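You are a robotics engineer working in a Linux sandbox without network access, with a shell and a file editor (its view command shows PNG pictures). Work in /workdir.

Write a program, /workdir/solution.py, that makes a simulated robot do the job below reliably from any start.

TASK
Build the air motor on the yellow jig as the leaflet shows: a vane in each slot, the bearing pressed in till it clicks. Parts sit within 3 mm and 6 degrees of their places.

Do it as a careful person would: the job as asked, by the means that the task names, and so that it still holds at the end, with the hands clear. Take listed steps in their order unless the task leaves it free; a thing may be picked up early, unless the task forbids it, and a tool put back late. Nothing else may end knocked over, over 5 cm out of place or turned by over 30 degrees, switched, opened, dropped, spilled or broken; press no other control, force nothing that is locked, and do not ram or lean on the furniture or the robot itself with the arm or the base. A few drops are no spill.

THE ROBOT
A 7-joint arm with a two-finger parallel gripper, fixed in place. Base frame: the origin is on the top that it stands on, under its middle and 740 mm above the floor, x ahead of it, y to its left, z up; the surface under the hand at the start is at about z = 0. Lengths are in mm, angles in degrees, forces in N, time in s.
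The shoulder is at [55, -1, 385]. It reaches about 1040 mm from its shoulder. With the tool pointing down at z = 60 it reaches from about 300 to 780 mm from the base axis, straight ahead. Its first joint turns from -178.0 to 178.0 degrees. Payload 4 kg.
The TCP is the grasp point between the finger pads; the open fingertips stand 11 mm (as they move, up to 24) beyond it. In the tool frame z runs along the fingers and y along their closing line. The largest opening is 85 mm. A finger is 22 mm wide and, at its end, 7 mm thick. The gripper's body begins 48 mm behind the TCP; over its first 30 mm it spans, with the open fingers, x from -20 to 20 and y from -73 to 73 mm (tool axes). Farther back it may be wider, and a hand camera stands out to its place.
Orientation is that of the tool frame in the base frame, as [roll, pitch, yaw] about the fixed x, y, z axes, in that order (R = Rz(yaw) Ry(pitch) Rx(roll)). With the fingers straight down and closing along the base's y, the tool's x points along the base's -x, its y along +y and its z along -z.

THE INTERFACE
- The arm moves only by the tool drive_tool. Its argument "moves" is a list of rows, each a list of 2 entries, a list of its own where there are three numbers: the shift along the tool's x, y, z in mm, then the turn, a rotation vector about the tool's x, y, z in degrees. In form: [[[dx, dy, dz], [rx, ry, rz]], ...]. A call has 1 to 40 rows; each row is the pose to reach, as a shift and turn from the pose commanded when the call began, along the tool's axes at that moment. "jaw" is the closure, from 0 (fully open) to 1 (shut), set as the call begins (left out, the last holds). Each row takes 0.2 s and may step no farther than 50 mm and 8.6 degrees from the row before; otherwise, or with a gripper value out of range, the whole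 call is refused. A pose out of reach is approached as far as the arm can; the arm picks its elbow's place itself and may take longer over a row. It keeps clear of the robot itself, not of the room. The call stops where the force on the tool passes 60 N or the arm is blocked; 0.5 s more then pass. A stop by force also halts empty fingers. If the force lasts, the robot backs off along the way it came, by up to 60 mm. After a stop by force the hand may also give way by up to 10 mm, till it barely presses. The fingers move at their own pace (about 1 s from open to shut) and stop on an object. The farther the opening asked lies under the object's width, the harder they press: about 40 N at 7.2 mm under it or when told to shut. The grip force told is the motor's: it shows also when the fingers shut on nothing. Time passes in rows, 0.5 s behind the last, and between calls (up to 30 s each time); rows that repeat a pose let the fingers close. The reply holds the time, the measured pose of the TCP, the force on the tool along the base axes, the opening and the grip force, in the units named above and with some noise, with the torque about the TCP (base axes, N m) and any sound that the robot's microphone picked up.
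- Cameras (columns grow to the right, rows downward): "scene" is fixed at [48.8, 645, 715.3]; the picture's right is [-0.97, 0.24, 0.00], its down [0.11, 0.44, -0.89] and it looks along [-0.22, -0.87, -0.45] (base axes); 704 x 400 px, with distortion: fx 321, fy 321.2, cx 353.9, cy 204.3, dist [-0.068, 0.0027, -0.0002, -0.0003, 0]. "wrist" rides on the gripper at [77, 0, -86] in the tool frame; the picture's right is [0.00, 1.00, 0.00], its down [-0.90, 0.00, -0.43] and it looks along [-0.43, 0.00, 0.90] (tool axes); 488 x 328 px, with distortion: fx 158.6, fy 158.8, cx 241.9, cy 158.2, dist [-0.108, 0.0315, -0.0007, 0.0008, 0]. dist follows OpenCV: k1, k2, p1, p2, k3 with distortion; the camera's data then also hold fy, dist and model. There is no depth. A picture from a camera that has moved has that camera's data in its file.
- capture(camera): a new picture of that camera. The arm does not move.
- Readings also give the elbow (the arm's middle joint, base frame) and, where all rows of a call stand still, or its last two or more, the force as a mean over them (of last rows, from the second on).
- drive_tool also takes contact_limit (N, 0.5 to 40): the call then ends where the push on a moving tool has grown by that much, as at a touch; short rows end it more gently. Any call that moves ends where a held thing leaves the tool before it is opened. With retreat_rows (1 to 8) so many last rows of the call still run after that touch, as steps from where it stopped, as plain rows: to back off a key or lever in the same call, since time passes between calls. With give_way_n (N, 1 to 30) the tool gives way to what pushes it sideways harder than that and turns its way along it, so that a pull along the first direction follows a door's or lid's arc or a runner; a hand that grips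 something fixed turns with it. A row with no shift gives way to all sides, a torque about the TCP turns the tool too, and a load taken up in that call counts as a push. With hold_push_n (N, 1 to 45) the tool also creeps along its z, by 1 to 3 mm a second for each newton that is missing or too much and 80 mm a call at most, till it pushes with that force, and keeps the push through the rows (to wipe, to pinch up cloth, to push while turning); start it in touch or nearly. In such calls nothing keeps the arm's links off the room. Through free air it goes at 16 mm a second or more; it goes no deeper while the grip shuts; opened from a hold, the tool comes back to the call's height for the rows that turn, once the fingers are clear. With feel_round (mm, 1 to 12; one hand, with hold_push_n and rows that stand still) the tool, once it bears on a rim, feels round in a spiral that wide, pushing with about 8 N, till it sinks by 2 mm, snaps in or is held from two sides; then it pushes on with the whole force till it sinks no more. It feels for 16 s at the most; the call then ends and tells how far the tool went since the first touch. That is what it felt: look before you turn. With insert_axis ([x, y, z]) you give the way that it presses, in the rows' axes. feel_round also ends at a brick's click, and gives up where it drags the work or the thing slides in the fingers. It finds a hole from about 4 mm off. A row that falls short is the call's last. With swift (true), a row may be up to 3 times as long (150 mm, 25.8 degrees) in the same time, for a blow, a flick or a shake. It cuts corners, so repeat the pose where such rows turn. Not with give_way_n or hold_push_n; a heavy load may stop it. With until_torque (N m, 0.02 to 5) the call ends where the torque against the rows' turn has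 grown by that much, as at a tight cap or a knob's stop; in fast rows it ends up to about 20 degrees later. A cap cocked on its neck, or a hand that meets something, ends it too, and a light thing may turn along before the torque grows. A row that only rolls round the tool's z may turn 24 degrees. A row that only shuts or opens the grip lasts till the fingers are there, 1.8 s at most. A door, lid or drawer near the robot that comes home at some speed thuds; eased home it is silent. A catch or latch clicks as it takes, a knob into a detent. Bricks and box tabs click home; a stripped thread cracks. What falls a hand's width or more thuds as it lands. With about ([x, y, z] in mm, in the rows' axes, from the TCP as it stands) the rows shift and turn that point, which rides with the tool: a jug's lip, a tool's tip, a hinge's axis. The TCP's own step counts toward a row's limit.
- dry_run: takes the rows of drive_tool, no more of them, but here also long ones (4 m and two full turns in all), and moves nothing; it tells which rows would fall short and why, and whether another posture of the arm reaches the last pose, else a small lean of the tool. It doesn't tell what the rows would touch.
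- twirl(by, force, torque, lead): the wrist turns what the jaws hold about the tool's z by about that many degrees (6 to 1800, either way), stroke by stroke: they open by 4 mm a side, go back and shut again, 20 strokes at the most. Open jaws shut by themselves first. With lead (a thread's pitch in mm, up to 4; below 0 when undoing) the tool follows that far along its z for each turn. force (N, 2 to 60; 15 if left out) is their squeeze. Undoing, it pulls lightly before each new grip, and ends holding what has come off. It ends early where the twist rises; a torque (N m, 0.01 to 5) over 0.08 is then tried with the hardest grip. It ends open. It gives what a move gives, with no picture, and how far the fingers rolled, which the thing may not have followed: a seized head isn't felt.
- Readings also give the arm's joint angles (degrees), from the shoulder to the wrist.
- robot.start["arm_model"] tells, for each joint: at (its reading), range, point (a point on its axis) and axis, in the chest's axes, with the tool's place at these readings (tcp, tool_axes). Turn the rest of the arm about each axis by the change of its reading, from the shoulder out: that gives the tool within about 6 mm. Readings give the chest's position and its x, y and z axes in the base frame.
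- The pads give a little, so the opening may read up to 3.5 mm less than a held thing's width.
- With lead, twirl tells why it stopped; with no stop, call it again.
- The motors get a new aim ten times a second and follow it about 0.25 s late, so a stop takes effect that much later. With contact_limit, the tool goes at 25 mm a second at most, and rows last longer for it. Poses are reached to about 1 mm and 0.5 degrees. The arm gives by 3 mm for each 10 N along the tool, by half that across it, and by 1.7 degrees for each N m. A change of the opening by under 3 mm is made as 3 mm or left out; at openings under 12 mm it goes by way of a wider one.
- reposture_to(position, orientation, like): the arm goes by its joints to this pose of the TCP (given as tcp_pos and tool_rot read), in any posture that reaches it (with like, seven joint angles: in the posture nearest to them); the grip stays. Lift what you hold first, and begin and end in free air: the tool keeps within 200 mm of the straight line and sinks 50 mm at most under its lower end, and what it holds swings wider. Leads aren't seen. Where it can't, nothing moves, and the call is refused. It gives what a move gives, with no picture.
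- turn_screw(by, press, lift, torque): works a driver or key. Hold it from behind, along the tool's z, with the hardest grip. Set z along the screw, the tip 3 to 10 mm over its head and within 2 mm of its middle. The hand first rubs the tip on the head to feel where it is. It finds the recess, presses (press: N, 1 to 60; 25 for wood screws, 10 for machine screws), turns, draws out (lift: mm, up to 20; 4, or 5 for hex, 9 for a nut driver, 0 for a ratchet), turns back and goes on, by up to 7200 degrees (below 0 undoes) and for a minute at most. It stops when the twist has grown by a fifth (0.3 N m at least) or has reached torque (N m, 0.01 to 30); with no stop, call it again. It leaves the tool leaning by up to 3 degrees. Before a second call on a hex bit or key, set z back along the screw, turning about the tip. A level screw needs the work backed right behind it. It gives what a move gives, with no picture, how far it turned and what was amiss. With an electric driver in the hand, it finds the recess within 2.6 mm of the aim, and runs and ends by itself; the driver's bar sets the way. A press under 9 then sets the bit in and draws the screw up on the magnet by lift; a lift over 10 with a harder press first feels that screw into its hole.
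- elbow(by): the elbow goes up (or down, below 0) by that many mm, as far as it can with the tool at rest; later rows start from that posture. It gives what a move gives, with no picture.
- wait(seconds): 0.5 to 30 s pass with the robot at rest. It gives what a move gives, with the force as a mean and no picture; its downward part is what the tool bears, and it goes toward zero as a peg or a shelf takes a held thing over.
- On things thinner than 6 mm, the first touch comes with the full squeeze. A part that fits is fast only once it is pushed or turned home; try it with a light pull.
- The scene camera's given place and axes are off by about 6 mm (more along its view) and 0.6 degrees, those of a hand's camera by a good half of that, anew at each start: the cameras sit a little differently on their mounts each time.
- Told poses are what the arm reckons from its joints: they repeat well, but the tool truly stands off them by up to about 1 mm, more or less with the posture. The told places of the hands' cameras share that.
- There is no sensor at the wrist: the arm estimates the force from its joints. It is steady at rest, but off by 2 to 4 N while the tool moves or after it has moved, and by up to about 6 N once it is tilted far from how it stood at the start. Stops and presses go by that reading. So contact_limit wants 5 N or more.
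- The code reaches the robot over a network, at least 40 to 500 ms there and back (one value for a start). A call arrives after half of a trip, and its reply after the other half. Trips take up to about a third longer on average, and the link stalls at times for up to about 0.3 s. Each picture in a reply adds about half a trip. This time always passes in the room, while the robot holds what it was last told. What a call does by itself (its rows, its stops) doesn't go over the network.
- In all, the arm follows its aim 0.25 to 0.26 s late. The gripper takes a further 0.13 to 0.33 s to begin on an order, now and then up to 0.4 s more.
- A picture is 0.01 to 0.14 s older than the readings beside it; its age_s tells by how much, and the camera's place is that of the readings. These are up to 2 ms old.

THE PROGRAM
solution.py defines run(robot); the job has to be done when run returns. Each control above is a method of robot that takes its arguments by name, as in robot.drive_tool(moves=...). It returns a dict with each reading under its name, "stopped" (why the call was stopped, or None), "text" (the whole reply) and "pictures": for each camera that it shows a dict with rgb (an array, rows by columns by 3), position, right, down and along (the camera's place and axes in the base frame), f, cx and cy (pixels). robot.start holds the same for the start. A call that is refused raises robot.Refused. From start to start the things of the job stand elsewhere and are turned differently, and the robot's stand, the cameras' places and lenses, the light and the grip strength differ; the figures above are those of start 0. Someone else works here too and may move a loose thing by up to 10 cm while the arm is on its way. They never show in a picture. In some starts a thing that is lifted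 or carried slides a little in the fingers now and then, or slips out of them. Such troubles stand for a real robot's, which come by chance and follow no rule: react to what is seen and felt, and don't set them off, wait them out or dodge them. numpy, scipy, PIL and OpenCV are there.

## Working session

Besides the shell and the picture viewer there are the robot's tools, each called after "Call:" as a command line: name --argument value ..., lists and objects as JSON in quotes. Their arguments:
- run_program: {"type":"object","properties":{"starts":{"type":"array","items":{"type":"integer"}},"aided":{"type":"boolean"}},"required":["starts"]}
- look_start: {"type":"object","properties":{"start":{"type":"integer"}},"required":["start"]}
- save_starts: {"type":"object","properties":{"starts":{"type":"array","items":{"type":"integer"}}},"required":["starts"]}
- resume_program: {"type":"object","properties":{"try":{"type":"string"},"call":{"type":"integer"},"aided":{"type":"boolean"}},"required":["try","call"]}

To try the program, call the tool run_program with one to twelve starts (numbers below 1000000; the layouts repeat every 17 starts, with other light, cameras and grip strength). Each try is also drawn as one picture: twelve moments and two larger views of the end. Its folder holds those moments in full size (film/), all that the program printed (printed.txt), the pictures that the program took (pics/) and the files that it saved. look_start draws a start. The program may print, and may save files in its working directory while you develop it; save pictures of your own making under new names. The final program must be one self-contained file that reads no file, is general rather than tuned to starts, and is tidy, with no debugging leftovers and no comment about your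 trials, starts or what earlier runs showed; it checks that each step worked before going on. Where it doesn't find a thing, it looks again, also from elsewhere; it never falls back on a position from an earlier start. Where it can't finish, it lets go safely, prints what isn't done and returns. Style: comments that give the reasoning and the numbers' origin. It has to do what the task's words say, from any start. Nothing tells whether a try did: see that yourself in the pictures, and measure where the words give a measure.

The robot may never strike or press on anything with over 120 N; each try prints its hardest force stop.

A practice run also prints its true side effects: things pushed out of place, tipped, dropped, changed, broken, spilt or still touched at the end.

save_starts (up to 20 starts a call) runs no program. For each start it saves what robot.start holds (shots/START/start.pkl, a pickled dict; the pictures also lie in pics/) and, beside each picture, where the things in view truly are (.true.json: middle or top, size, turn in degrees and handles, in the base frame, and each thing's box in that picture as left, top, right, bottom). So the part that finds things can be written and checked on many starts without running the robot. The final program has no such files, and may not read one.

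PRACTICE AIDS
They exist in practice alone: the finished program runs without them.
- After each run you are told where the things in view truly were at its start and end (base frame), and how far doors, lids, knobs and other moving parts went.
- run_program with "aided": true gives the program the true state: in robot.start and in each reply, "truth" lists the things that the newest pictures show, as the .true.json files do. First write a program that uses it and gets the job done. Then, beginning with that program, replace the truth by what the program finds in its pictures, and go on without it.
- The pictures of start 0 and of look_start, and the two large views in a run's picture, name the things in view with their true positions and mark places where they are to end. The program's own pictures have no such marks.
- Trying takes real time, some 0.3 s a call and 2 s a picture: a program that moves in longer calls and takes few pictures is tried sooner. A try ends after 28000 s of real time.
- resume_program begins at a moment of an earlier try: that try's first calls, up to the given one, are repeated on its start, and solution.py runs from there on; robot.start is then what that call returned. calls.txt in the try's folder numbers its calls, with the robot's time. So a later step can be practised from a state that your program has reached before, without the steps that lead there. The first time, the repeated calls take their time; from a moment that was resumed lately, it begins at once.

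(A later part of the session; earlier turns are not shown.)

Call:
run_program --starts '[0,2,5,7,8,10,12,13]' --aided true

```text
start 0: the program ran to its end; ended at 965 s after 248 calls; force stops 0; side effects: none; picture: runs/039_start0/film.png
truly, at the start (base frame, mm): slotted rotor middle [591.0, -326.0, 38.0], turned -67.0 degrees; motor cylinder middle [387.0, -353.0, 19.0], turned 144.0 degrees; end plate middle [528.0, -187.0, 8.0], turned -117.0 degrees; rotor bearing middle [443.0, -565.0, 4.0], turned -164.0 degrees
truly, at the end (base frame, mm): slotted rotor middle [455.0, -241.0, 62.0], turned -7.0 degrees; motor cylinder middle [387.0, -353.0, 19.0], turned 144.0 degrees; fibre vane middle [552.0, -405.0, 25.0], turned 41.0 degrees; fibre vane middle [576.0, -432.0, 25.0], turned 41.0 degrees; fibre vane middle [600.0, -459.0, 25.0], turned 41.0 degrees; fibre vane middle [624.0, -486.0, 25.0], turned 41.0 degrees; fibre vane middle [648.0, -513.0, 25.0], turned 41.0 degrees; fibre vane middle [672.0, -540.0, 25.0], turned 41.0 degrees; end plate middle [528.0, -187.0, 8.0], turned -117.0 degrees; rotor bearing middle [443.0, -565.0, 4.0], turned -164.0 degrees; rotor block middle [354.0, -71.0, 15.0], turned -45.0 degrees; leaflet middle [705.0, -115.0, 133.0], turned -41.0 degrees; vane rack middle [612.0, -472.0, 10.0], turned -49.0 degrees
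Stopped: can't find the rotor. Not done: rotor, cylinder, vanes, end plate, bearing, pressing the bearing in.

start 2: the program ran to its end; ended at 984 s after 365 calls; force stops 0; side effects: none; picture: runs/039_start2/film.png
truly, at the start (base frame, mm): slotted rotor middle [335.0, -153.0, 46.0], turned 58.0 degrees; motor cylinder middle [251.0, -203.0, 19.0], turned 54.0 degrees; fibre vane middle [545.0, -257.0, 25.0], turned 46.0 degrees; fibre vane middle [571.0, -282.0, 25.0], turned 46.0 degrees; fibre vane middle [597.0, -307.0, 25.0], turned 46.0 degrees; fibre vane middle [623.0, -332.0, 25.0], turned 46.0 degrees; fibre vane middle [649.0, -357.0, 25.0], turned 46.0 degrees; end plate middle [366.0, -316.0, 8.0], turned 174.0 degrees; rotor bearing middle [533.0, -64.0, 4.0], turned -141.0 degrees; vane rack middle [584.0, -295.0, 10.0], turned -44.0 degrees
truly, at the end (base frame, mm): slotted rotor middle [382.0, -184.0, 58.0], turned 79.0 degrees; motor cylinder middle [382.0, -183.0, 61.0], turned -44.0 degrees; fibre vane middle [519.0, -232.0, 25.0], turned 46.0 degrees; fibre vane middle [545.0, -257.0, 25.0], turned 46.0 degrees; fibre vane middle [571.0, -282.0, 25.0], turned 46.0 degrees; fibre vane middle [597.0, -307.0, 25.0], turned 46.0 degrees; fibre vane middle [623.0, -332.0, 25.0], turned 46.0 degrees; fibre vane middle [649.0, -357.0, 25.0], turned 46.0 degrees; end plate middle [382.0, -184.0, 88.0], turned -44.0 degrees; rotor bearing middle [382.0, -184.0, 92.0], turned -159.0 degrees; rotor block middle [283.0, 0.0, 15.0], turned -45.0 degrees; vane rack middle [584.0, -295.0, 10.0], turned -44.0 degrees; leaflet middle [538.0, 120.0, 133.0], turned -43.0 degrees
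The motor is built.

start 5: the program ran to its end; ended at 1062 s after 350 calls; force stops 0; side effects: none; picture: runs/039_start5/film.png
truly, at the start (base frame, mm): slotted rotor middle [326.0, -293.0, 38.0], turned 115.0 degrees; motor cylinder middle [469.0, -137.0, 19.0], turned 68.0 degrees; fibre vane middle [523.0, -403.0, 25.0], turned 70.0 degrees; fibre vane middle [557.0, -415.0, 25.0], turned 70.0 degrees; fibre vane middle [590.0, -428.0, 25.0], turned 70.0 degrees; fibre vane middle [624.0, -440.0, 25.0], turned 70.0 degrees; fibre vane middle [658.0, -453.0, 25.0], turned 70.0 degrees; fibre vane middle [692.0, -465.0, 25.0], turned 70.0 degrees; end plate middle [360.0, -382.0, 8.0], turned 68.0 degrees; rotor bearing middle [638.0, -315.0, 4.0], turned 116.0 degrees; leaflet middle [730.0, -142.0, 133.0], turned -49.0 degrees; rotor block middle [354.0, -71.0, 15.0], turned -45.0 degrees
truly, at the end (base frame, mm): slotted rotor middle [453.0, -254.0, 58.0], turned -107.0 degrees; motor cylinder middle [453.0, -255.0, 61.0], turned -45.0 degrees; fibre vane middle [523.0, -403.0, 25.0], turned 70.0 degrees; fibre vane middle [557.0, -415.0, 25.0], turned 70.0 degrees; fibre vane middle [590.0, -428.0, 25.0], turned 70.0 degrees; fibre vane middle [624.0, -440.0, 25.0], turned 70.0 degrees; fibre vane middle [658.0, -453.0, 25.0], turned 70.0 degrees; fibre vane middle [692.0, -465.0, 25.0], turned 70.0 degrees; end plate middle [453.0, -255.0, 88.0], turned -46.0 degrees; rotor bearing middle [453.0, -255.0, 92.0], turned 157.0 degrees; rotor block middle [354.0, -71.0, 15.0], turned -45.0 degrees; vane rack middle [607.0, -434.0, 10.0], turned -20.0 degrees; leaflet middle [777.0, -117.0, 133.0], turned -51.0 degrees
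The motor is built.

start 7: the program ran to its end; ended at 945 s after 337 calls; force stops 0; side effects: none; picture: runs/039_start7/film.png
truly, at the start (base frame, mm): slotted rotor middle [524.0, -175.0, 38.0], turned 174.0 degrees; motor cylinder middle [238.0, -251.0, 19.0], turned 65.0 degrees; end plate middle [362.0, -421.0, 8.0], turned 121.0 degrees; rotor bearing middle [572.0, -283.0, 4.0], turned -173.0 degrees; vane rack middle [635.0, -431.0, 10.0], turned -20.0 degrees; leaflet middle [736.0, -155.0, 133.0], turned -43.0 degrees; rotor block middle [354.0, -71.0, 15.0], turned -45.0 degrees
truly, at the end (base frame, mm): 
The motor is built.

start 8: the program ran to its end; ended at 1179 s after 383 calls; force stops 0; side effects: vane cylinder on the floor; picture: runs/039_start8/film.png
truly, at the start (base frame, mm): slotted rotor middle [260.0, -130.0, 38.0], turned 61.0 degrees; motor cylinder middle [144.0, -153.0, 19.0], turned 80.0 degrees; fibre vane middle [449.0, -288.0, 25.0], turned 45.0 degrees; fibre vane middle [475.0, -313.0, 25.0], turned 45.0 degrees; fibre vane middle [551.0, -390.0, 25.0], turned 45.0 degrees; fibre vane middle [577.0, -415.0, 25.0], turned 45.0 degrees; end plate middle [437.0, -84.0, 8.0], turned -155.0 degrees; rotor bearing middle [302.0, -264.0, 4.0], turned 64.0 degrees; vane rack middle [513.0, -351.0, 10.0], turned -45.0 degrees
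truly, at the end (base frame, mm): slotted rotor middle [383.0, -174.0, 61.0], turned 1.0 degrees; fibre vane middle [449.0, -288.0, 25.0], turned 45.0 degrees; fibre vane middle [475.0, -313.0, 25.0], turned 45.0 degrees; fibre vane middle [551.0, -390.0, 25.0], turned 45.0 degrees; fibre vane middle [577.0, -415.0, 25.0], turned 45.0 degrees; end plate middle [449.0, -43.0, 8.0], turned -157.0 degrees; rotor bearing middle [302.0, -264.0, 4.0], turned 64.0 degrees; rotor block middle [283.0, 0.0, 15.0], turned -45.0 degrees; vane rack middle [513.0, -351.0, 10.0], turned -45.0 degrees; leaflet middle [526.0, 88.0, 133.0], turned -40.0 degrees
Stopped: can't find the cylinder. Not done: cylinder, vanes, end plate, bearing, pressing the bearing in.

start 10: the program ran to its end; ended at 826 s after 308 calls; force stops 0; side effects: none; picture: runs/039_start10/film.png
truly, at the start (base frame, mm): slotted rotor middle [335.0, -148.0, 38.0], turned 55.0 degrees; motor cylinder middle [436.0, -39.0, 19.0], turned -163.0 degrees; fibre vane middle [350.0, -279.0, 25.0], turned 73.0 degrees; fibre vane middle [385.0, -289.0, 25.0], turned 73.0 degrees; fibre vane middle [419.0, -300.0, 25.0], turned 73.0 degrees; fibre vane middle [453.0, -310.0, 25.0], turned 73.0 degrees; fibre vane middle [488.0, -321.0, 25.0], turned 73.0 degrees; fibre vane middle [522.0, -331.0, 25.0], turned 73.0 degrees; end plate middle [563.0, -155.0, 8.0], turned 38.0 degrees; rotor bearing middle [668.0, -355.0, 4.0], turned -27.0 degrees; vane rack middle [436.0, -305.0, 10.0], turned -17.0 degrees; leaflet middle [705.0, 39.0, 133.0], turned -43.0 degrees; rotor block middle [318.0, 35.0, 15.0], turned -45.0 degrees
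truly, at the end (base frame, mm): slotted rotor middle [417.0, -148.0, 58.0], turned -112.0 degrees; motor cylinder middle [417.0, -148.0, 61.0], turned -45.0 degrees; fibre vane middle [350.0, -279.0, 25.0], turned 73.0 degrees; fibre vane middle [385.0, -290.0, 25.0], turned 73.0 degrees; fibre vane middle [419.0, -300.0, 25.0], turned 73.0 degrees; fibre vane middle [453.0, -310.0, 25.0], turned 73.0 degrees; fibre vane middle [488.0, -321.0, 25.0], turned 73.0 degrees; fibre vane middle [522.0, -331.0, 25.0], turned 73.0 degrees; end plate middle [418.0, -148.0, 88.0], turned -45.0 degrees; rotor bearing middle [512.0, -293.0, 13.0], turned -130.0 degrees; vane rack middle [436.0, -305.0, 10.0], turned -17.0 degrees; rotor block middle [318.0, 35.0, 15.0], turned -45.0 degrees; leaflet middle [707.0, 43.0, 133.0], turned -43.0 degrees
Stopped: can't find the bearing. Not done: bearing, pressing the bearing in.

start 12: the program ran to its end; ended at 1049 s after 364 calls; force stops 0; side effects: none; picture: runs/039_start12/film.png
truly, at the start (base frame, mm): slotted rotor middle [597.0, -254.0, 38.0], turned 72.0 degrees; motor cylinder middle [273.0, -223.0, 19.0], turned -160.0 degrees; fibre vane middle [511.0, -388.0, 25.0], turned 55.0 degrees; fibre vane middle [541.0, -408.0, 25.0], turned 55.0 degrees; fibre vane middle [570.0, -429.0, 25.0], turned 55.0 degrees; fibre vane middle [600.0, -449.0, 25.0], turned 55.0 degrees; fibre vane middle [630.0, -470.0, 25.0], turned 55.0 degrees; fibre vane middle [659.0, -490.0, 25.0], turned 55.0 degrees; end plate middle [484.0, -317.0, 8.0], turned -133.0 degrees; rotor bearing middle [413.0, -400.0, 4.0], turned -133.0 degrees; vane rack middle [585.0, -439.0, 10.0], turned -35.0 degrees
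truly, at the end (base frame, mm): slotted rotor middle [417.0, -219.0, 58.0], turned 120.0 degrees; motor cylinder middle [418.0, -219.0, 61.0], turned -45.0 degrees; fibre vane middle [509.0, -390.0, 25.0], turned 56.0 degrees; fibre vane middle [540.0, -410.0, 25.0], turned 56.0 degrees; fibre vane middle [569.0, -430.0, 25.0], turned 56.0 degrees; fibre vane middle [599.0, -451.0, 25.0], turned 56.0 degrees; fibre vane middle [629.0, -471.0, 25.0], turned 56.0 degrees; fibre vane middle [659.0, -491.0, 25.0], turned 56.0 degrees; end plate middle [417.0, -219.0, 88.0], turned -44.0 degrees; rotor bearing middle [417.0, -219.0, 92.0], turned 175.0 degrees; rotor block middle [318.0, -35.0, 15.0], turned -45.0 degrees; leaflet middle [629.0, -4.0, 133.0], turned -48.0 degrees; vane rack middle [584.0, -441.0, 10.0], turned -34.0 degrees
The motor is built.

start 13: the program ran to its end; ended at 895 s after 290 calls; force stops 0; side effects: none; picture: runs/039_start13/film.png
truly, at the start (base frame, mm): slotted rotor middle [294.0, 76.0, 38.0], turned -33.0 degrees; motor cylinder middle [303.0, -163.0, 19.0], turned -140.0 degrees; fibre vane middle [488.0, -244.0, 25.0], turned 69.0 degrees; fibre vane middle [521.0, -257.0, 25.0], turned 69.0 degrees; fibre vane middle [555.0, -270.0, 25.0], turned 69.0 degrees; end plate middle [512.0, -488.0, 8.0], turned -67.0 degrees; rotor bearing middle [778.0, -219.0, 4.0], turned 103.0 degrees; leaflet middle [681.0, 70.0, 133.0], turned -31.0 degrees; vane rack middle [572.0, -276.0, 10.0], turned -21.0 degrees; rotor block middle [389.0, 36.0, 15.0], turned -45.0 degrees
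truly, at the end (base frame, mm): 
Stopped: can't find the cylinder. Not done: cylinder, vanes, end plate, bearing, pressing the bearing in.
```

```bash
cd /workdir && python3 dev/sum2.py 039 160 2>&1 | head -230
```

```text
039_start0 S -.56(e3 t0) -.57(e1 t0) -.28 R(z38 .59  e2/t0) 
    [28]DROP rot-21 -.56(e5 t77) -.50(e6 t77) -.51(e5 t77) -.57(e2 t77) -.17 S -.40 -.55 -.34 -.23 -.30 -.24 -
039_start10 S R(z38 .85  e0/t0) 
    [19]DROP rot-8 -.37 -.37 -.37 S R(z18 .68 t90 e0/t90) R(z58 .84  e0/t0) C(z19 .99  e1/t0) 
    [40]DROP cyl-11 C(z84 .87 t39 e2/t40) C(
039_start12 S R(z38 .85  e1/t0) 
    [19]DROP rot-7 -.31 -.32 -.12 S R(z18 .61 t90 e2/t90) R(z59 .87  e1/t0) C(z19 .94  e1/t0) 
    [40]DROP cyl-21 -.50 -.30 -.49 -.39 -.11
039_start13 S R(z38 .88  e1/t0) 
    [19]DROP rot-22 -.33 -.39 -.20 S R(z18 .72 t90 e1/t90) R(z18 .66 t90 e1/t90) R(z58 .85  e1/t0) C(z19 .93  e1/t0) 
    [42]DROP cyl-20 -
039_start2 S R(z46 .84  e1/t0) 
    [19]DROP rot-22 -.41 -.36 -.35 S -.32(e18 t90) R(z18 .69 t90 e1/t90) R(z17 .70 t90 e1/t90) R(z58 .87  e0/t0) C(z19 .98  e0/t0) 
    [44
039_start5 S R(z38 .77  e1/t0) 
    [19]DROP rot-8 -.35 -.37 -.12 S R(z17 .69 t90 e2/t90) R(z18 .70 t90 e1/t90) !arm can't reach that place R(z18 .74 t90 e1/t90) x R(z58 .
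039_start7 S R(z38 .81  e1/t0) 
    [19]DROP rot-6 -.35 -.36 -.28 S R(z18 .65 t90 e2/t90) R(z18 .70 t90 e2/t90) SLIP !stopped in row 11: held thing -.30 -.31 R(z18 .65 t90
039_start8 S R(z38 .85  e1/t0) 
    [19]DROP rot-20 -.35 -.35 -.20 S R(z18 .74 t90 e0/t90) R(z18 .72 t90 e0/t90) SLIP !stopped in row 10: held thing -.25 S R(z18 .73 t90 e
```

```bash
cd /workdir && cat src/60_bench.py src/70_job.py
```

```text
# ---------------------------------------------------------------- what is where

# Places in the jig's frame to look down on. From 280 mm a picture covers 800 by 550 and shows
# the bearing 15 pixels wide. The second round looks from in between and farther out.
SURVEYS = ([(-220, 60), (-220, -170), (-20, -170), (-20, 80), (180, 80), (180, -170), (360, -150), (360, 80)],
           [(-300, 120), (-120, -50), (-150, -280), (80, -280), (80, -50), (80, 130), (280, -40),
            (300, -280), (440, -40)])
BENCH_TOP = post(Pose(), 5000.0, -1.0)
STAND = post(Pose(), STAND_R + 27.0, 300.0)     # the arm refuses to bring the hand any nearer


class Bench:
    """Knows where things were last seen, looks for them, and says which poses are free."""

    def __init__(self, arm):
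        self.arm = arm
        self.jig = measure_jig(arm, search_jig(arm))
        self.built = {}                 # kind: its pose in the motor
        self.guesses = {"rack": []}     # kind: where it may be, the likeliest pose first
        self.racked = set(range(6))     # the rack's slots that should still hold a vane
        self.left_at_jig = False        # a round part has left the hand there and not been seen since
        self.survey(SURVEYS[0])

    def survey(self, spots):
        """Charts the bench. The profiles are the parts' brightness from the middle outward."""
        views = [look_down_on(self.arm, self.jig([x, y, 0.0]), 280.0) for x, y in spots]
        for pose in self.racked_vanes():    # smeared, they would pass for vanes that have fallen
            for view in views:
                view.ignore(pose(corners((-7.0, -3.5, RACK_TOP - RACK_FLOOR), (7.0, 3.5, VANE_LEN + 2.0))))
        chart = Chart(views, self.jig)
        shaft_end = [(4.5, 180), (6, 100), (12, 50)]

        def upright(*looks):
            return [(score, standing(*point)) for score, point in chart.round_things(*looks)]
        found = {
            ROTOR: upright(ROTOR_LEN, "grey", shaft_end)
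            + [(score, lying(point + ROTOR_R * UP, SHAFT_MIDDLE, 0.0, 0.0))
               for score, point in chart.round_things(ROTOR_R, "grey", shaft_end)],
            CYLINDER: upright(CYLINDER_LEN, "grey", [(19, 20), (22, 80), (27, 150), (32, 85)])
            + upright(45.0, "grey", [(19, 160), (27, 100), (40, 80)]),      # on its side it is a bright patch
            PLATE: upright(BEARING_LEN, "red", [(27, 100), (35, 0)]),
            BEARING: upright(BEARING_LEN, "r", [(5.2, 30), (7.6, 160), (10.7, 80), (12.9, 160), (16, 90)]),
            VANE: [(score, lying(pose.p, VANE_LEN / 2, pose.yaw, 90.0)) for score, pose in
                   chart.oblong_things(chart.tinted(BEARING_LEN, 0.45, 0.15), VANE_LEN / 2, VANE_WIDTH / 2, 4)],
            "rack": chart.oblong_things(chart.tinted(RACK_TOP, 0.27, 0.15), *RACK_HALF),
            "block": chart.oblong_things(chart.tinted(BLOCK_TOP, 0.27, 0.15), *BLOCK_HALF)}
        log('survey', {getattr(k, 'name', k): [round(s, 2) for s, p in sorted(v, key=lambda f: -f[0])[:2]] for k, v in found.items() if k not in self.built})  # dev
        self.guesses = {kind: [pose for _, pose in sorted(scored, key=lambda f: -f[0])]
                        for kind, scored in found.items()}
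        self.leaflet = chart.leaflet

    def rack_slots(self):
        return [rack @ slot for rack in self.guesses["rack"][:1] for slot in RACK_SLOTS]

    def racked_vanes(self):
        return [slot for k, slot in enumerate(self.rack_slots()) if k in self.racked]

    def empty_slots(self):
        return [slot for k, slot in enumerate(self.rack_slots()) if k not in self.racked]

    def things(self, without=None):
        """All that stands on the bench, but for the part whose pose is `without`."""
        jig = self.jig
        solids = [Solid(jig, JIG_HALF, 0.0, JIG_BASE_TOP), post(jig, JIG_RIM_R, JIG_RIM_TOP),
                  post(jig @ Pose([0, -PIN_AT, 0]), 1.75, PIN_TOP)]
        solids += [post(jig @ Pose([x, 0, 0]), 8.0, 15.0) for x in (-50, 50)]       # its bolts
        if self.left_at_jig:        # it may hang on the rotor or stand on top of it
            solids.append(post(jig, 55.0, MOTOR_FACE + CYLINDER_LEN + 4.0))
        if self.leaflet:    # 420 by 328, leaning back at 54 degrees; grown by 15
            solids.append(Solid(self.leaflet @ Pose(R=turn("x", 54.0)) @ Pose([0, 164, 0]), (210, 164), 15.0, 15.0))
        solids += [Solid(block, BLOCK_HALF, 2.0, BLOCK_TOP) for block in self.guesses["block"][:1]]
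        solids += [Solid(rack, RACK_HALF, 0.5, RACK_TOP) for rack in self.guesses["rack"][:1]]
        parts = [(kind, pose) for kind in (ROTOR, CYLINDER, PLATE, BEARING)
                 for pose in ([self.built[kind]] if kind in self.built else self.guesses[kind][:1])]
        for kind, pose in parts + [(VANE, pose) for pose in self.racked_vanes()]:
            if without is None or np.linalg.norm(pose.p - without.p) > 1.0:
                solids += solids_of(kind, pose)
        return solids

    def solids(self, without=None):
        return [BENCH_TOP, STAND] + self.things(without)

    def views_of(self, point, count=2):
        """Close pictures of a point from different sides. They are taken about 30 degrees off
        the vertical, as the metal parts mirror the dark gripper when seen from straight above."""
        solids, options = self.solids(), []
        for tilt, ahead in ((0, 3), (10, 13), (-10, -7), (20, 20), (-20, -17), (-30, -22), (30, 20), (40, 20)):
            for twist in range(-120, 121, 30):
                for distance in range(160, 290, 10):
                    pose = viewpoint(point, distance, twist, tilt, ahead)
                    if (within_reach(pose) and self.arm.raised(pose, ROTOR_LEN + 5.0).p[2] == pose.p[2]
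                            and gap(pose(hand_points(JAW_SPAN)), solids) > 30.0):
                        hidden = gap(np.linspace(point, pose(CAMERA_AT), 20)[3:], solids) < 5.0
                        options.append((strain(pose) + abs(tilt) / 5 + distance / 20 + 10 * hidden, twist, pose))
                        break
        views, twists = [], []
        for _ in range(count if options else 0):
            _, twist, pose = min(options, key=lambda o: o[0] + sum(max(90 - abs(o[1] - t), 0) / 10 for t in twists))
            self.arm.travel(pose, jaw=0.0)
            views.append(self.arm.look())
            twists.append(twist)
        return views

    def measure(self, kind, guess):
        """The thing's pose from close pictures, or None if it isn't near the guess. Where there
        is no such thing, up to half of the edge points fit by chance, and more for the plain rack.
        A round part that fits about that well is looked at again, from more sides."""
        if kind == "rack":
            views = self.views_of(guess(RACK_TOP * UP))
            pose, share = measure_rack(views, guess) if views else (None, 0.0)
            log('measure rack', pose.p, round(pose.yaw, 1), 'share %.2f' % share)  # dev
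            return pose if share > 0.75 else None
        point = kind.middle(guess) + 5.0 * UP if kind is VANE else guess((kind.length - 8.0) * UP)
        for count in (3,) if kind is VANE else (2, 4):
            views = self.views_of(point, count)
            if not views:
                return None
            if kind is VANE:
                fits = measure_fallen_vane(views, kind.middle(guess), self.things())
                fits += [measure_racked_vane(views, slot) for slot in self.empty_slots() if apart(slot.p, point) < 30.0]
            else:
                fits = measure_round(views, kind, np.r_[point[:2], kind.hull(guess)[:, 2].min()])
            pose, share = max(fits, key=lambda found: found[1])
            log('measure', kind.name, kind.middle(pose), round(pose.yaw, 1), 'share %.2f' % share, 'tilt %.0f roll %.0f' % (np.degrees(np.arccos(pose.R[2, 2].clip(-1, 1))), np.degrees(np.arcsin(min(abs(pose.R[2, 0]), 1)))) * int(pose.R[2, 2] < .999), truth(views[-1], kind, pose), [round(s, 2) for p, s in fits])  # dev
            if not 0.42 < share <= 0.58:
                break
        return pose if share > 0.58 else None

    def locate(self, kind):
        """Measures a thing where it was last seen; if it isn't there, searches the bench anew.
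        A part that is home in the motor, or stuck above that, would show in no survey."""
        on_jig = [self.jig.at_height(kind.home + rise) for rise in (0.0, 24.0) if self.left_at_jig]
        for spots in (None,) + SURVEYS:
            if spots:
                self.survey(spots)
            guesses = self.guesses[kind][:5]
            for guess in guesses + on_jig if spots else on_jig + guesses:
                pose = self.measure(kind, guess)
                if pose:
                    self.guesses[kind], self.left_at_jig = [pose], False
                    return pose
        raise Stuck("can't find the " + getattr(kind, "name", kind))

    def free_spot(self, near):
        """The place with most room round it, well within reach and close to `near`."""
        solids = self.things()
        spots = [self.jig([x, y, 0.0]) for x in range(-200, 301, 20) for y in range(-240, 141, 20)]
        return max((spot for spot in spots if 380.0 < apart(spot, SHOULDER) < 560.0),
                   key=lambda spot: min(gap(spot[None], solids), 90.0) - 0.05 * apart(spot, near))


def warmth_on_motor(views, face, points):
    """For each view, how much warmer than the cylinder's steel these points are, as a share of
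    the steel's brightness: about -0.05 for an empty slot, 0.2 to 0.5 for a vane, 0 if hidden."""
    steel, warmth = face + 25.0 * towards(np.arange(0, 360, 10)), []
    for view in views:
        red, blue = (np.median(view.sample(channel, view.project(steel))) for channel in "rb")
        warmth.append(view.values("r", points) / red - view.values("b", points) / blue)
    return np.nan_to_num(warmth)


def settled(kind, pose):
    """Pictures tell heights only to about 2 mm, so a part that is that near to the top of
    the bench, the jig's base, the rack, the block or the motor is taken to rest on it."""
    lowest = kind.hull(pose)[:, 2].min()
    sink = min((lowest - top for top in (0.0, JIG_BASE_TOP, RACK_TOP, BLOCK_TOP, MOTOR_FACE)), key=abs)
    return pose.shifted(-sink * UP) if abs(sink) < 3.5 else pose


def measure_rack(views, guess):
    poses = [standing(*guess.p, guess.yaw + d) for d in (-4, -2, 0, 2, 4)]
    return fit_standing(views, RACK_EDGES, scan(views, RACK_EDGES, poses, 12.0, 1.5)[0])


def measure_racked_vane(views, slot):
    """The slot gives the pose. With next to nothing to search, far fewer edges fit by chance
    than in the other fits (a quarter at most), which the added share makes up for."""
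    pose, _ = scan(views, RACKED_VANE_EDGES, [slot], 2.0, 0.5)
    return slot, fit_standing(views, RACKED_VANE_EDGES, pose, spin=3.0)[1] + 0.15


def over_ground(kind, poses, ground, rises):
    return [pose.shifted(ground + (rise - kind.hull(pose)[:, 2].min()) * UP) for pose in poses for rise in rises]


def best_turn(views, kind, edges, pose, reach):
    poses = [pose @ standing(*ORIGIN, yaw) for yaw in range(0, kind.period, 5)]
    return scan(views, edges, poses, reach, 0.75)[0]


def fit_level(views, kind, edges, pose):
    """Fits a part that doesn't lean, and its height too unless it is down on the bench."""
    pose, share = fit_standing(views, edges, pose, rise=4.0)
    return fit_standing(views, edges, settled(kind, pose)) if kind.hull(pose)[:, 2].min() < 12.0 else (pose, share)


def measure_upright(views, kind, ground):
    """The part may stand higher than guessed: on the jig's base, or not quite home."""
    edges, fits = kind.looks[0].edges, []
    for rise in (0.0, 4.0, 8.0):
        poses = [standing(*ground + rise * UP, k * kind.period / 8) for k in range(8)]
        pose, _ = scan(views, edges, poses, 12.0, 1.5)
        fits.append(fit_level(views, kind, edges, best_turn(views, kind, edges, pose, 1.5)))
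    return fits


def measure_tumbled(views, kind, look, ground):
    """A part that has about this look may rest on something or lean on it. Gives a level fit
    and a leaning one, which has to be clearly better to count, being so much freer."""
    edges, pivot = look.edges, np.vstack([edge.points for edge in look.edges])[:, 2].mean() * UP
    level, _ = scan(views, edges, over_ground(kind, look.poses, ground, range(0, 25, 6)), 18.0, 2.25, span=1.5)
    poses = [level.swung([x, y, 0], pivot).shifted(rise * UP) for rise in (-4, 0, 4)
             for x in range(-40, 41, 8) for y in range(-40, 41, 8) if np.hypot(x, y) < 42]
    pose, _ = scan(views, edges, poses, 6.0, 1.5, span=1.5)
    pose, share = fit_free(views, edges, best_turn(views, kind, edges, pose, 3.0), pivot[2])
    axis = pose.R[:, 2]
    lean = wrap(np.degrees(np.arccos(axis[2].clip(-1.0, 1.0))), 90.0)
    level = settled(kind, pose.swung(-lean * towards(bearing_of(axis) + 90.0), pivot))
    return [fit_level(views, kind, edges, best_turn(views, kind, edges, level, 3.0)), (pose, share - 0.1)]


def measure_round(views, kind, ground):
    """Goes on to the less likely looks only while the part isn't plain to see. The order also
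    matters because an upright plate has all the edges of an overturned one."""
    fits = measure_upright(views, kind, ground)
    for look in kind.looks:
        if max(share for _, share in fits) < 0.75:
            fits += [(pose, share + look.credit) for pose, share in measure_tumbled(views, kind, look, ground)]
    return fits


def measure_fallen_vane(views, near, things):
    """It may lie on top of one of the things, or lean on it with one end. Gives a fit for it
    lying flat and one for it on edge."""
    half, ground = VANE_LEN / 2, MOTOR_FACE if near[2] > JIG_RIM_TOP else 0.0
    poses = [lying(np.array([near[0], near[1], ground + z]), half, a, 90.0)
             for z in range(2, 35, 4) for a in range(0, 180, 9)]
    pose, _ = scan(views, VANE_EDGES, poses, 15.0, 2.5, span=2.0)
    middle, direction, fits = VANE.middle(pose), bearing_of(pose.R[:, 2]), []
    for roll in (90.0, 0.0):
        poses = [lying(middle + z * UP, half, direction + a, roll, pitch)
                 for z in (-6, -3, 0, 3) for a in (-4, 0, 4) for pitch in range(-50, 51, 10)]
        pose, _ = scan(views, VANE_EDGES, poses, 3.0, 1.5, span=1.5)
        pose, _ = fit_free(views, VANE_EDGES, pose, half, (3, 3, 3), (5, 5, 0.1))
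        upward = pose.R[:, 2] * np.sign(pose.R[2, 2])
        pitch = np.degrees(np.arcsin(upward[2]))
        # With nothing near to hold it up it lies on the bench, though shadow may hide its lower part.
        alone = gap(pose(np.linspace(ORIGIN, VANE_LEN * UP, 9)) * (1, 1, 0), things) > 8.0
        pose = lying(VANE.middle(pose), half, bearing_of(upward), roll, 0.0 if alone or pitch < 7.0 else pitch)
        pose = pose.shifted(-VANE.hull(pose)[:, 2].min() * UP) if alone else settled(VANE, pose)
        fits.append(fit_standing(views, VANE_EDGES, pose, spin=5.0))
    return fits


# ---------------------------------------------------------------- handling
< truncated lines 258-433 >
...          rise = 22.0
        return over_ground(kind, poses, self.bench.free_spot(kind.middle(pose)), [rise])

    def grips(self, kind, pose):
        """The grips on a part. Those like one that has failed cost more; so do those whose
        closing line slopes, as the hand comes straight down."""
        def extra(tool):
            return 8.0 * sum(not differ(tool, other, 12.0, 25.0) for other in self.failures) + 40.0 * abs(tool.R[2, 1])
        return [grip._replace(cost=grip.cost + extra(pose @ grip.pose)) for grip in grips_on(kind, pose)]

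    def route(self, kind, pose, goals):
        """A grip and one of the goals; or, if no grip serves both for taking the part and for
        putting it in, a grip and a place to rest it where one does. None if neither exists."""
        solids = self.bench.solids(without=pose)
        grips = self.grips(kind, pose)
        return (plan(grips, pose, goals, solids)
                or plan(grips, pose, [rest for rest in self.resting_poses(kind, pose)
                                      if plan(grips_on(kind, rest), rest, goals, solids)], solids))

    def bring(self, kind, pose, route):
        """Takes a part and puts it at the route's end; if that fails, back on the bench."""
        if not route:
            raise Trouble("there is no room to take hold of the " + kind.name)
        grip, goal = route
        log('route', kind.name, 'w', grip.width, grip.opening, 'to', goal.p, [(round(twist_of(p @ grip.pose)), round(heading_and_tilt(p @ grip.pose)[1])) for p in (pose, goal)])  # dev
        try:
            self.take(kind, pose, grip)
        except Trouble:
            self.failures.append(pose @ grip.pose)
            self.let_go()
            raise
        try:
            if kind is VANE and abs(goal.R[2, 2]) > 0.99:
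                self.tap_in(goal)
            elif apart(goal.p, self.bench.jig.p) < 1.0:
                self.set_in(goal)
            else:
                self.set_down(goal)
        except Trouble:
            self.back_out()
            raise

    # ------------------------------------------------------------ the leaflet's steps

    def is_home(self, kind, pose):
        """A part gets this far down only with the pin and the shaft through their holes,
        so its height tells more than its turn, which the pin's end makes hard to see."""
        return (is_upright(pose) and apart(pose.p, self.bench.jig.p) < 3.5
                and kind.home - 3.5 < pose.p[2] < kind.release + 2.5)

    def fit_part(self, kind):
        """Brings a round part to the jig, until close pictures show it in its place."""
        bench = self.bench
        goals = [bench.jig @ standing(0, 0, kind.release, yaw) for yaw in range(0, 360, kind.period)]
        for attempt in range(14):
            try:
                pose = bench.locate(kind)
                if self.is_home(kind, pose):
                    bench.built[kind] = standing(*bench.jig(kind.home * UP), pose.yaw)
                    return
                if kind is CYLINDER and attempt and is_upright(pose) and pose.p[2] < JIG_FLOOR:
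                    bench.guesses[ROTOR] = [bench.built.pop(ROTOR)]     # a fall may have knocked it out
                    self.fit_part(ROTOR)
                # A tumbled part is first stood up and measured anew; but not the rotor,
                # which would have to balance on its pinion.
                direct = is_upright(pose) or kind is ROTOR
                self.bring(kind, pose, self.route(kind, pose, goals if direct else self.righted_poses(kind, pose)))
            except Trouble as trouble:
                print("trying again:", trouble)
        raise Stuck("the %s won't go into its place" % kind.name)

    def look_into_motor(self):
        """Gives a vane's place in each empty slot, for the rotor as it is turned now; each filled
        slot's direction with how far its vane has strayed outward; and the place of a vane
        that has fallen across the motor, or None."""
        bench = self.bench
        rotor = bench.built[ROTOR]
        views = bench.views_of(rotor(ROTOR_FACE * UP))
        poses = [standing(*rotor.p, rotor.yaw + d) for d in range(-30, 30, 4)]
        seen, share = fit_standing(views, ROTOR_EDGES, scan(views, ROTOR_EDGES, poses, 1.5, 0.75)[0])
        if share < 0.45:
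            raise Trouble("the rotor's slots can't be made out")
        bench.built[ROTOR] = standing(*rotor.p, seen.yaw)
        # The rotor's play in the jig is about as large as the pictures' error, so both count alike.
        face = (rotor.p + seen.p) / 2 + ROTOR_FACE * UP
        slots, strays, spots, radii = [], [], [], np.arange(6.0, 24.0, 0.5)
        W = []  # dev
        for yaw in seen.yaw + np.arange(0.0, 360.0, 60.0):
            # The shaft may hide part of a slot in one view, so the warmer view counts.
            warmth = warmth_on_motor(views, face, face + np.outer(radii, towards(yaw))).max(0)
            if warmth[(radii >= 13.0) & (radii <= 16.5)].mean() < 0.1:     # any vane covers this stretch
                slots.append(standing(*face + VANE_PLACE * towards(yaw), yaw))
            else:       # blurred, a vane's colour begins 4.5 short of its middle
                strays.append((yaw, radii[np.argmax(warmth > warmth.max() / 4)] + 4.5 - VANE_PLACE))
            W.append(round(100 * warmth[(radii >= 13.0) & (radii <= 16.5)].mean()))  # dev
            spots += [face + 14.0 * towards(yaw + 30.0), *face + 25.0 * towards(np.array([yaw, yaw + 30.0]))]
        litter = np.array(spots)[warmth_on_motor(views, face, spots + VANE_THICK * UP).min(0) > 0.25]
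        log('motor', (bench.jig.inverse() @ seen).p[:2], 'yaw %.1f' % wrap(seen.yaw - bench.jig.yaw, 60), 'share %.2f' % share, W, 'litter', len(litter), ['%d:%.1f' % ((y - bench.jig.yaw) % 360, s + VANE_PLACE) for y, s in strays], vanes_in(views, bench.jig))  # dev
        return slots, strays, litter.mean(0) if len(litter) else None

    def play(self, yaw):
        """How far the bore lets a vane stray outward in a slot that points this way."""
        return BORE_R + BORE_SHIFT * towards(yaw) @ self.bench.jig.R[:, 1] - VANE_PLACE - VANE_WIDTH / 2

    def drag(self, pose):
        """Draws a fallen vane 35 mm into the open, under the shut fingertips."""
        arm, solids = self.arm, self.bench.solids()
        hull = VANE.hull(pose)
        body = np.linspace(hull[::2], hull[1::2], 7).reshape(-1, 3)
        body[:, 2] = hull[:, 2].min() + VANE_THICK      # so that what it lies on doesn't count

        def room(way):
            return (sum(gap(body + share * way, solids) for share in (0.15, 0.5, 1.0))
                    - 0.1 * abs(apart(pose.p + way, SHOULDER) - 470.0))
        way = max(35.0 * towards(np.array(ALL_ROUND, float)), key=room)
        route = plan(list(presses_on(pose)), pose, [pose.shifted(way)], solids)
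        if not route:
            raise Trouble("there is no room to get at the fallen vane")
        start = pose @ route[0].pose
        arm.travel(arm.raised(start), jaw=1.0)
        left = arm.lower(start.shifted(-6.0 * UP)) - 6.0
        log('drag', way, 'lean %.0f' % heading_and_tilt(start)[1], 'left %.1f' % left)  # dev
        arm.wipe(way, 8.0)
        log('  dragged', arm.pose.p - start.p, arm.reply['wrist_force'], arm.reply['stopped'])  # dev
        arm.move(arm.raised(arm.aim))
        log('  err', arm.pose.p - arm.aim.p)  # dev
        self.bench.guesses[VANE] = [route[1]]

    def bring_vane(self, pose, route):
        """Brings a vane along its route. If there is none, or if this vane has been missed
        at this same place before, a lying one is drawn elsewhere first."""
        bench, middle = self.bench, VANE.middle(pose)
        again = self.missed is not None and np.linalg.norm(middle - self.missed) < 4.0
        bench.guesses[VANE], self.missed = [pose], None
        if is_lying(pose) and (again or not route):
            return self.drag(pose)
        slot = {k for k, place in enumerate(bench.rack_slots()) if np.linalg.norm(place.p - pose.p) < 1.0}
        try:
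            self.bring(VANE, pose, route)
        except Missed:
            self.missed = middle
            if not again:       # the rack may just have been moved
                slot = set()
            raise
        finally:
            bench.racked -= slot

    def clear_motor(self, place):
        """Takes a vane that has fallen on the motor down to the bench."""
        pose = self.bench.measure(VANE, lying(place, VANE_LEN / 2, 0.0, 90.0))
        if pose:
            self.bring_vane(pose, plan(self.grips(VANE, pose), pose, self.resting_poses(VANE, pose),
                                       self.bench.solids()))
        return bool(pose)

    def next_vane(self, needed):
        """A vane that has fallen goes first, as it may be in the way. If it isn't to be found,
        it is looked for again when the rack is empty."""
        bench = self.bench
        if len(bench.racked) + self.lost < needed or not bench.racked:
            try:
                return bench.locate(VANE)
            except Stuck:
                if not bench.racked:
                    raise
                self.lost += 1
                bench.locate("rack")
        # The roomy slots come first and get the nearest vanes: only an upright hand can nip them.
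        return min(bench.racked_vanes(), key=lambda vane: apart(vane.p, SHOULDER))

    def fit_vane(self, slots):
        """Brings one vane to one of these slots, or a step on the way there."""
        bench = self.bench
        bench.locate("rack")
        slots = sorted(slots, key=lambda slot: self.play(slot.yaw))
        choices = [slot.at_height(VANE.release) for slot in slots]
        pose = self.next_vane(len(slots))
        if not is_lying(pose) and self.play(slots[-1].yaw) > 2.5:
            choices.insert(0, slots[-1].at_height(LOW_RELEASE))
        routes = (self.route(VANE, pose, [slot @ standing(0, 0, 0, yaw) @ end for yaw in (0, 180)
                                          for end in (Pose(), END_FOR_END)]) for slot in choices)
        self.bring_vane(pose, next(filter(None, routes), None))
        bench.guesses[VANE] = [pose for pose in bench.guesses[VANE] if apart(pose.p, bench.jig.p) > BORE_R]

    def tucking_turn(self, strays):
        """A vane that has bounced outward can't be gripped again, but the bore pushes it back in
        when the rotor takes it to the narrow side. The others creep outward meanwhile, by up to
        1 in 25 degrees. Gives the turn that does most for the worst vane, if that gains 1 mm."""
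        def worst(angle):
            return max((min(stray + abs(angle) / 25.0, self.play(yaw + angle)) for yaw, stray in strays), default=0.0)
        return min(range(-180, 181, 60), key=lambda angle: worst(angle) + (angle != 0))

    def turn_rotor(self, angle):
        """Turns the rotor by its shaft. Open by 16, the fingers pass inside the dowel pin."""
        arm, top = self.arm, self.bench.built[ROTOR](ROTOR_LEN * UP)
        start = hand(top + (tip_reach(2 * SHAFT_R) - 10.0) * UP, bearing_of(top - SHOULDER) + 180.0 - angle / 2)
        arm.travel(arm.raised(start), jaw=closure(16.0))
        try:
            if arm.lower(start) > 2.5:
                raise Trouble("the fingers met something on the way to the shaft")
            arm.jaws(0.0)
            log('turn %.0f' % angle, 'w', arm.opening, 'err', arm.pose.p - start.p, 'F', arm.reply['wrist_force'], arm.reply['ft_torque'])  # dev
            end = Pose(start.p, turn("z", angle) @ start.R)
            arm.drive(rows(start, end, 20.0, angle) + [end], until_torque=0.4)
            log('  turned', arm.pose.p - start.p, round(wrap(arm.pose.yaw - end.yaw), 1), 'F', arm.reply['wrist_force'], arm.reply['ft_torque'])  # dev
        finally:
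            arm.jaws(16.0)
            arm.move(arm.raised(arm.aim))

    def fit_vanes(self):
        """Fills the slots till the pictures show a vane in each, and in its place. If the rotor has
        been nudged round meanwhile, it is turned back; but not for a trifle, as vanes creep then."""
        bench = self.bench
        for _ in range(40):
            try:
                slots, strays, litter = self.look_into_motor()
                askew = wrap(bench.built[ROTOR].yaw - bench.jig.yaw, 60.0)
                tuck = self.tucking_turn(strays)
                if litter is not None and self.clear_motor(litter):
                    continue
                if tuck or abs(askew) > 4.0:
                    self.turn_rotor(tuck - askew)
                elif slots:
                    self.fit_vane(slots)
                else:
                    return
            except Trouble as trouble:
                print("trying again:", trouble)
        raise Stuck("not all six vanes are in")

    def press_bearing(self):
        """Presses with a fingertip on either side of the shaft, till the bearing clicks."""
        arm, opening = self.arm, 15.0
        top = self.bench.jig((MOTOR_FACE + PLATE_LEN + tip_reach(opening)) * UP)
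        for twist in (0.0, 90.0, -45.0):
            home = hand(top, bearing_of(top - SHOULDER) + 180.0 + twist)
            arm.travel(arm.raised(home), jaw=closure(opening))
            left = arm.lower(home.shifted(-UP))
            log('press: touch %.1f' % (left - 1), 'err', (arm.pose.p - home.p)[:2])  # dev
            clicked = self.push(home)
            arm.move(arm.raised(home))
            if clicked:
                return
        raise Stuck("the bearing doesn't click")

    def push(self, home):
        """The arm gives about 1 mm for 2 N, so aiming lower and lower raises the force slowly."""
        arm = self.arm
        for _ in range(20):
            step = arm.aim.inverse() @ home.at_height(arm.aim.p[2] - 2.0)
            arm.order(arm.robot.drive_tool, moves=[[step.p.tolist(), [0, 0, 0]]] * 3)
            arm.aim = arm.pose if arm.reply["stopped"] else arm.aim.shifted(arm.aim.R @ step.p)
            log('  push', arm.pose.p - home.p, arm.reply['wrist_force'], arm.reply.get('heard', ''))  # dev
            if "snap" in str(arm.reply.get("heard")):
                return True
            if arm.reply["stopped"] or abs(arm.reply["wrist_force"][2]) > 53.0:
                break
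        return False


def run(robot):
    arm = Arm(robot)
    todo = ["rotor", "cylinder", "vanes", "end plate", "bearing", "pressing the bearing in"]
    try:
        fitter = Fitter(arm)
        for step in (lambda: fitter.fit_part(ROTOR), lambda: fitter.fit_part(CYLINDER), fitter.fit_vanes,
                     lambda: fitter.fit_part(PLATE), lambda: fitter.fit_part(BEARING), fitter.press_bearing):
            step()
            todo.pop(0)
        print("The motor is built.")
    except Stuck as stuck:
        print("Stopped: %s. Not done: %s." % (stuck, ", ".join(todo)))
    with suppress(Trouble):
        arm.move(drawn_in(arm.raised(arm.aim, 200.0)), jaw=0.0)
```

```bash
cd /workdir && python3 dev/sum2.py 039 1500 2>&1 | head -230
```

```text
039_start0 S -.56(e3 t0) -.57(e1 t0) -.28 R(z38 .59  e2/t0) 
    [28]DROP rot-21 -.56(e5 t77) -.50(e6 t77) -.51(e5 t77) -.57(e2 t77) -.17 S -.40 -.55 -.34 -.23 -.30 -.24 -.53(e5 t77) -.46(e3 t77) -.54(e3 t77) -.54(e3 t77) S -.51 -.45 -.31 -.34 -.29 -.32 -.54(e6 t77) -.50(e2 t77) -.50(e4 t77) -.55(e6 t77) Stopped: can't find rotor. Not
039_start10 S R(z38 .85  e0/t0) 
    [19]DROP rot-8 -.37 -.37 -.37 S R(z18 .68 t90 e0/t90) R(z58 .84  e0/t0) C(z19 .99  e1/t0) 
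    [40]DROP cyl-11 C(z84 .87 t39 e2/t40) C(z19 .97  e1/t0) R(z59 .85  e1/t0) C(z61 .88  e0/t0) E(z8 .95  e1/t0) 
    [52]DROP end-6 -.31 -.32 -.13 S E(z8 .94  e1/t0) E(z88 .85  e0/t0) B(z4 .98  e1/t0) 
    [74]DROP bea-18 -.36 -.36 -.05 S -.32 -.20 -.27 -.36 -.35 S -.25 -.25 -.29(e13 t90) -.34 -.34 Stopped: can't find bearing. N
039_start12 S R(z38 .85  e1/t0) 
    [19]DROP rot-7 -.31 -.32 -.12 S R(z18 .61 t90 e2/t90) R(z59 .87  e1/t0) C(z19 .94  e1/t0) 
    [40]DROP cyl-21 -.50 -.30 -.49 -.39 -.11 S C(z27 .97 t90 e2/t90) C(z27 .94 t90 e1/t90) C(z19 .99  e1/t0) R(z58 .85  e1/t0) C(z61 .88  e1/t0) E(z8 .92  e2/t0) 
    [76]DROP end-5 -.32 -.34 -.12 S E(z12 .89 t8 e1/t10) E(z8 .94  e1/t0) E(z88 .80  e1/t0) B(z4 .94  e1/t0) 
    [100]DROP bea-19 -.35 -.39 -.00 S B(z4 .91  e1/t180) B(z93 .00  e1/t180) The motor is built.
039_start13 S R(z38 .88  e1/t0) 
    [19]DROP rot-22 -.33 -.39 -.20 S R(z18 .72 t90 e1/t90) R(z18 .66 t90 e1/t90) R(z58 .85  e1/t0) C(z19 .93  e1/t0) 
    [42]DROP cyl-20 -.40 -.53 -.44 -.10 S -.54 -.38 -.52 -.44 -.35 -.38 -.45 -.46 S -.52 -.43 -.23 -.18 -.40 -.46 -.42 Stopped: can't find cylinder. 
039_start2 S R(z46 .84  e1/t0) 
    [19]DROP rot-22 -.41 -.36 -.35 S -.32(e18 t90) R(z18 .69 t90 e1/t90) R(z17 .70 t90 e1/t90) R(z58 .87  e0/t0) C(z19 .98  e0/t0) 
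    [44]DROP cyl-12 -.48 -.38 -.53 -.47 -.17 S C(z19 .99  e1/t0) R(z58 .90  e1/t0) C(z61 .88  e1/t0) E(z8 .91  e1/t0) 
    [76]DROP end-10 -.29 -.33 -.13 S E(z8 .93 t180 e1/t180) -.33 S E(z8 .90  e1/t0) E(z88 .86  e1/t0) B(z4 .96  e0/t0) 
    [110]DROP bea-12 B(z100 .00  e1/t0) B(z93 .98  e0/t0) The motor is built.
039_start5 S R(z38 .77  e1/t0) 
    [19]DROP rot-8 -.35 -.37 -.12 S R(z17 .69 t90 e2/t90) R(z18 .70 t90 e1/t90) !arm can't reach that place R(z18 .74 t90 e1/t90) x R(z58 .85  e0/t0) C(z19 .98  e1/t0) !fingers didn't shut on cylind -.31 S C(z19 .99  e0/t0) R(z58 .83  e0/t0) C(z63 .94  e2/t0) E(z8 .92  e1/t0) 
    [63]DROP end-13 -.39 -.40 -.13 S E(z8 .00 t180 e1/t180) E(z-0 .98 t180 e8/t0) !there is no room to take hold E(z8 .93  e1/t0) E(z88 .88  e0/t0) B(z4 .00  e2/t0) 
    [89]DROP bea-14 -.46 -.40 -.43 -.24 -.06 S B(z4 .00  e0/t0) B(z93 .99  e1/t0) The motor is built.
039_start7 S R(z38 .81  e1/t0) 
    [19]DROP rot-6 -.35 -.36 -.28 S R(z18 .65 t90 e2/t90) R(z18 .70 t90 e2/t90) SLIP !stopped in row 11: held thing -.30 -.31 R(z18 .65 t90 e1/t90) R(z59 .86  e1/t0) C(z19 .95  e1/t0) 
    [48]DROP cyl-19 -.39 -.49 -.44 -.10 S C(z27 .95 t90 e1/t90) C(z27 .86 t90 e0/t90) C(z19 .95 ) R(z58 .90 ) x C(z62 .92 ) E(z8 .84 ) !fingers didn't shut on end pl -.19 S E(z8 .82 ) E(z88 .85  e1/t0) B(z4 .87  e1/t0) 
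    [97]DROP bea-14 B(z100 .90  e2/t1) B(z93 .93  e1/t0) The motor is built.
039_start8 S R(z38 .85  e1/t0) 
    [19]DROP rot-20 -.35 -.35 -.20 S R(z18 .74 t90 e0/t90) R(z18 .72 t90 e0/t90) SLIP !stopped in row 10: held thing -.25 S R(z18 .73 t90 e1/t90) R(z57 .90  e1/t0) C(z19 .95  e1/t0) 
    [54]DROP cyl-16 -.47 -.36 -.56 -.45 -.19 S -.37 -.31 -.43 -.43 -.46 -.42 -.55 -.40 -.43 -.38 -.55 -.49 S -.19 -.12 -.21 -.38 -.35 -.37 -.48 -.48 Stopped: can't find cylinder. 
```

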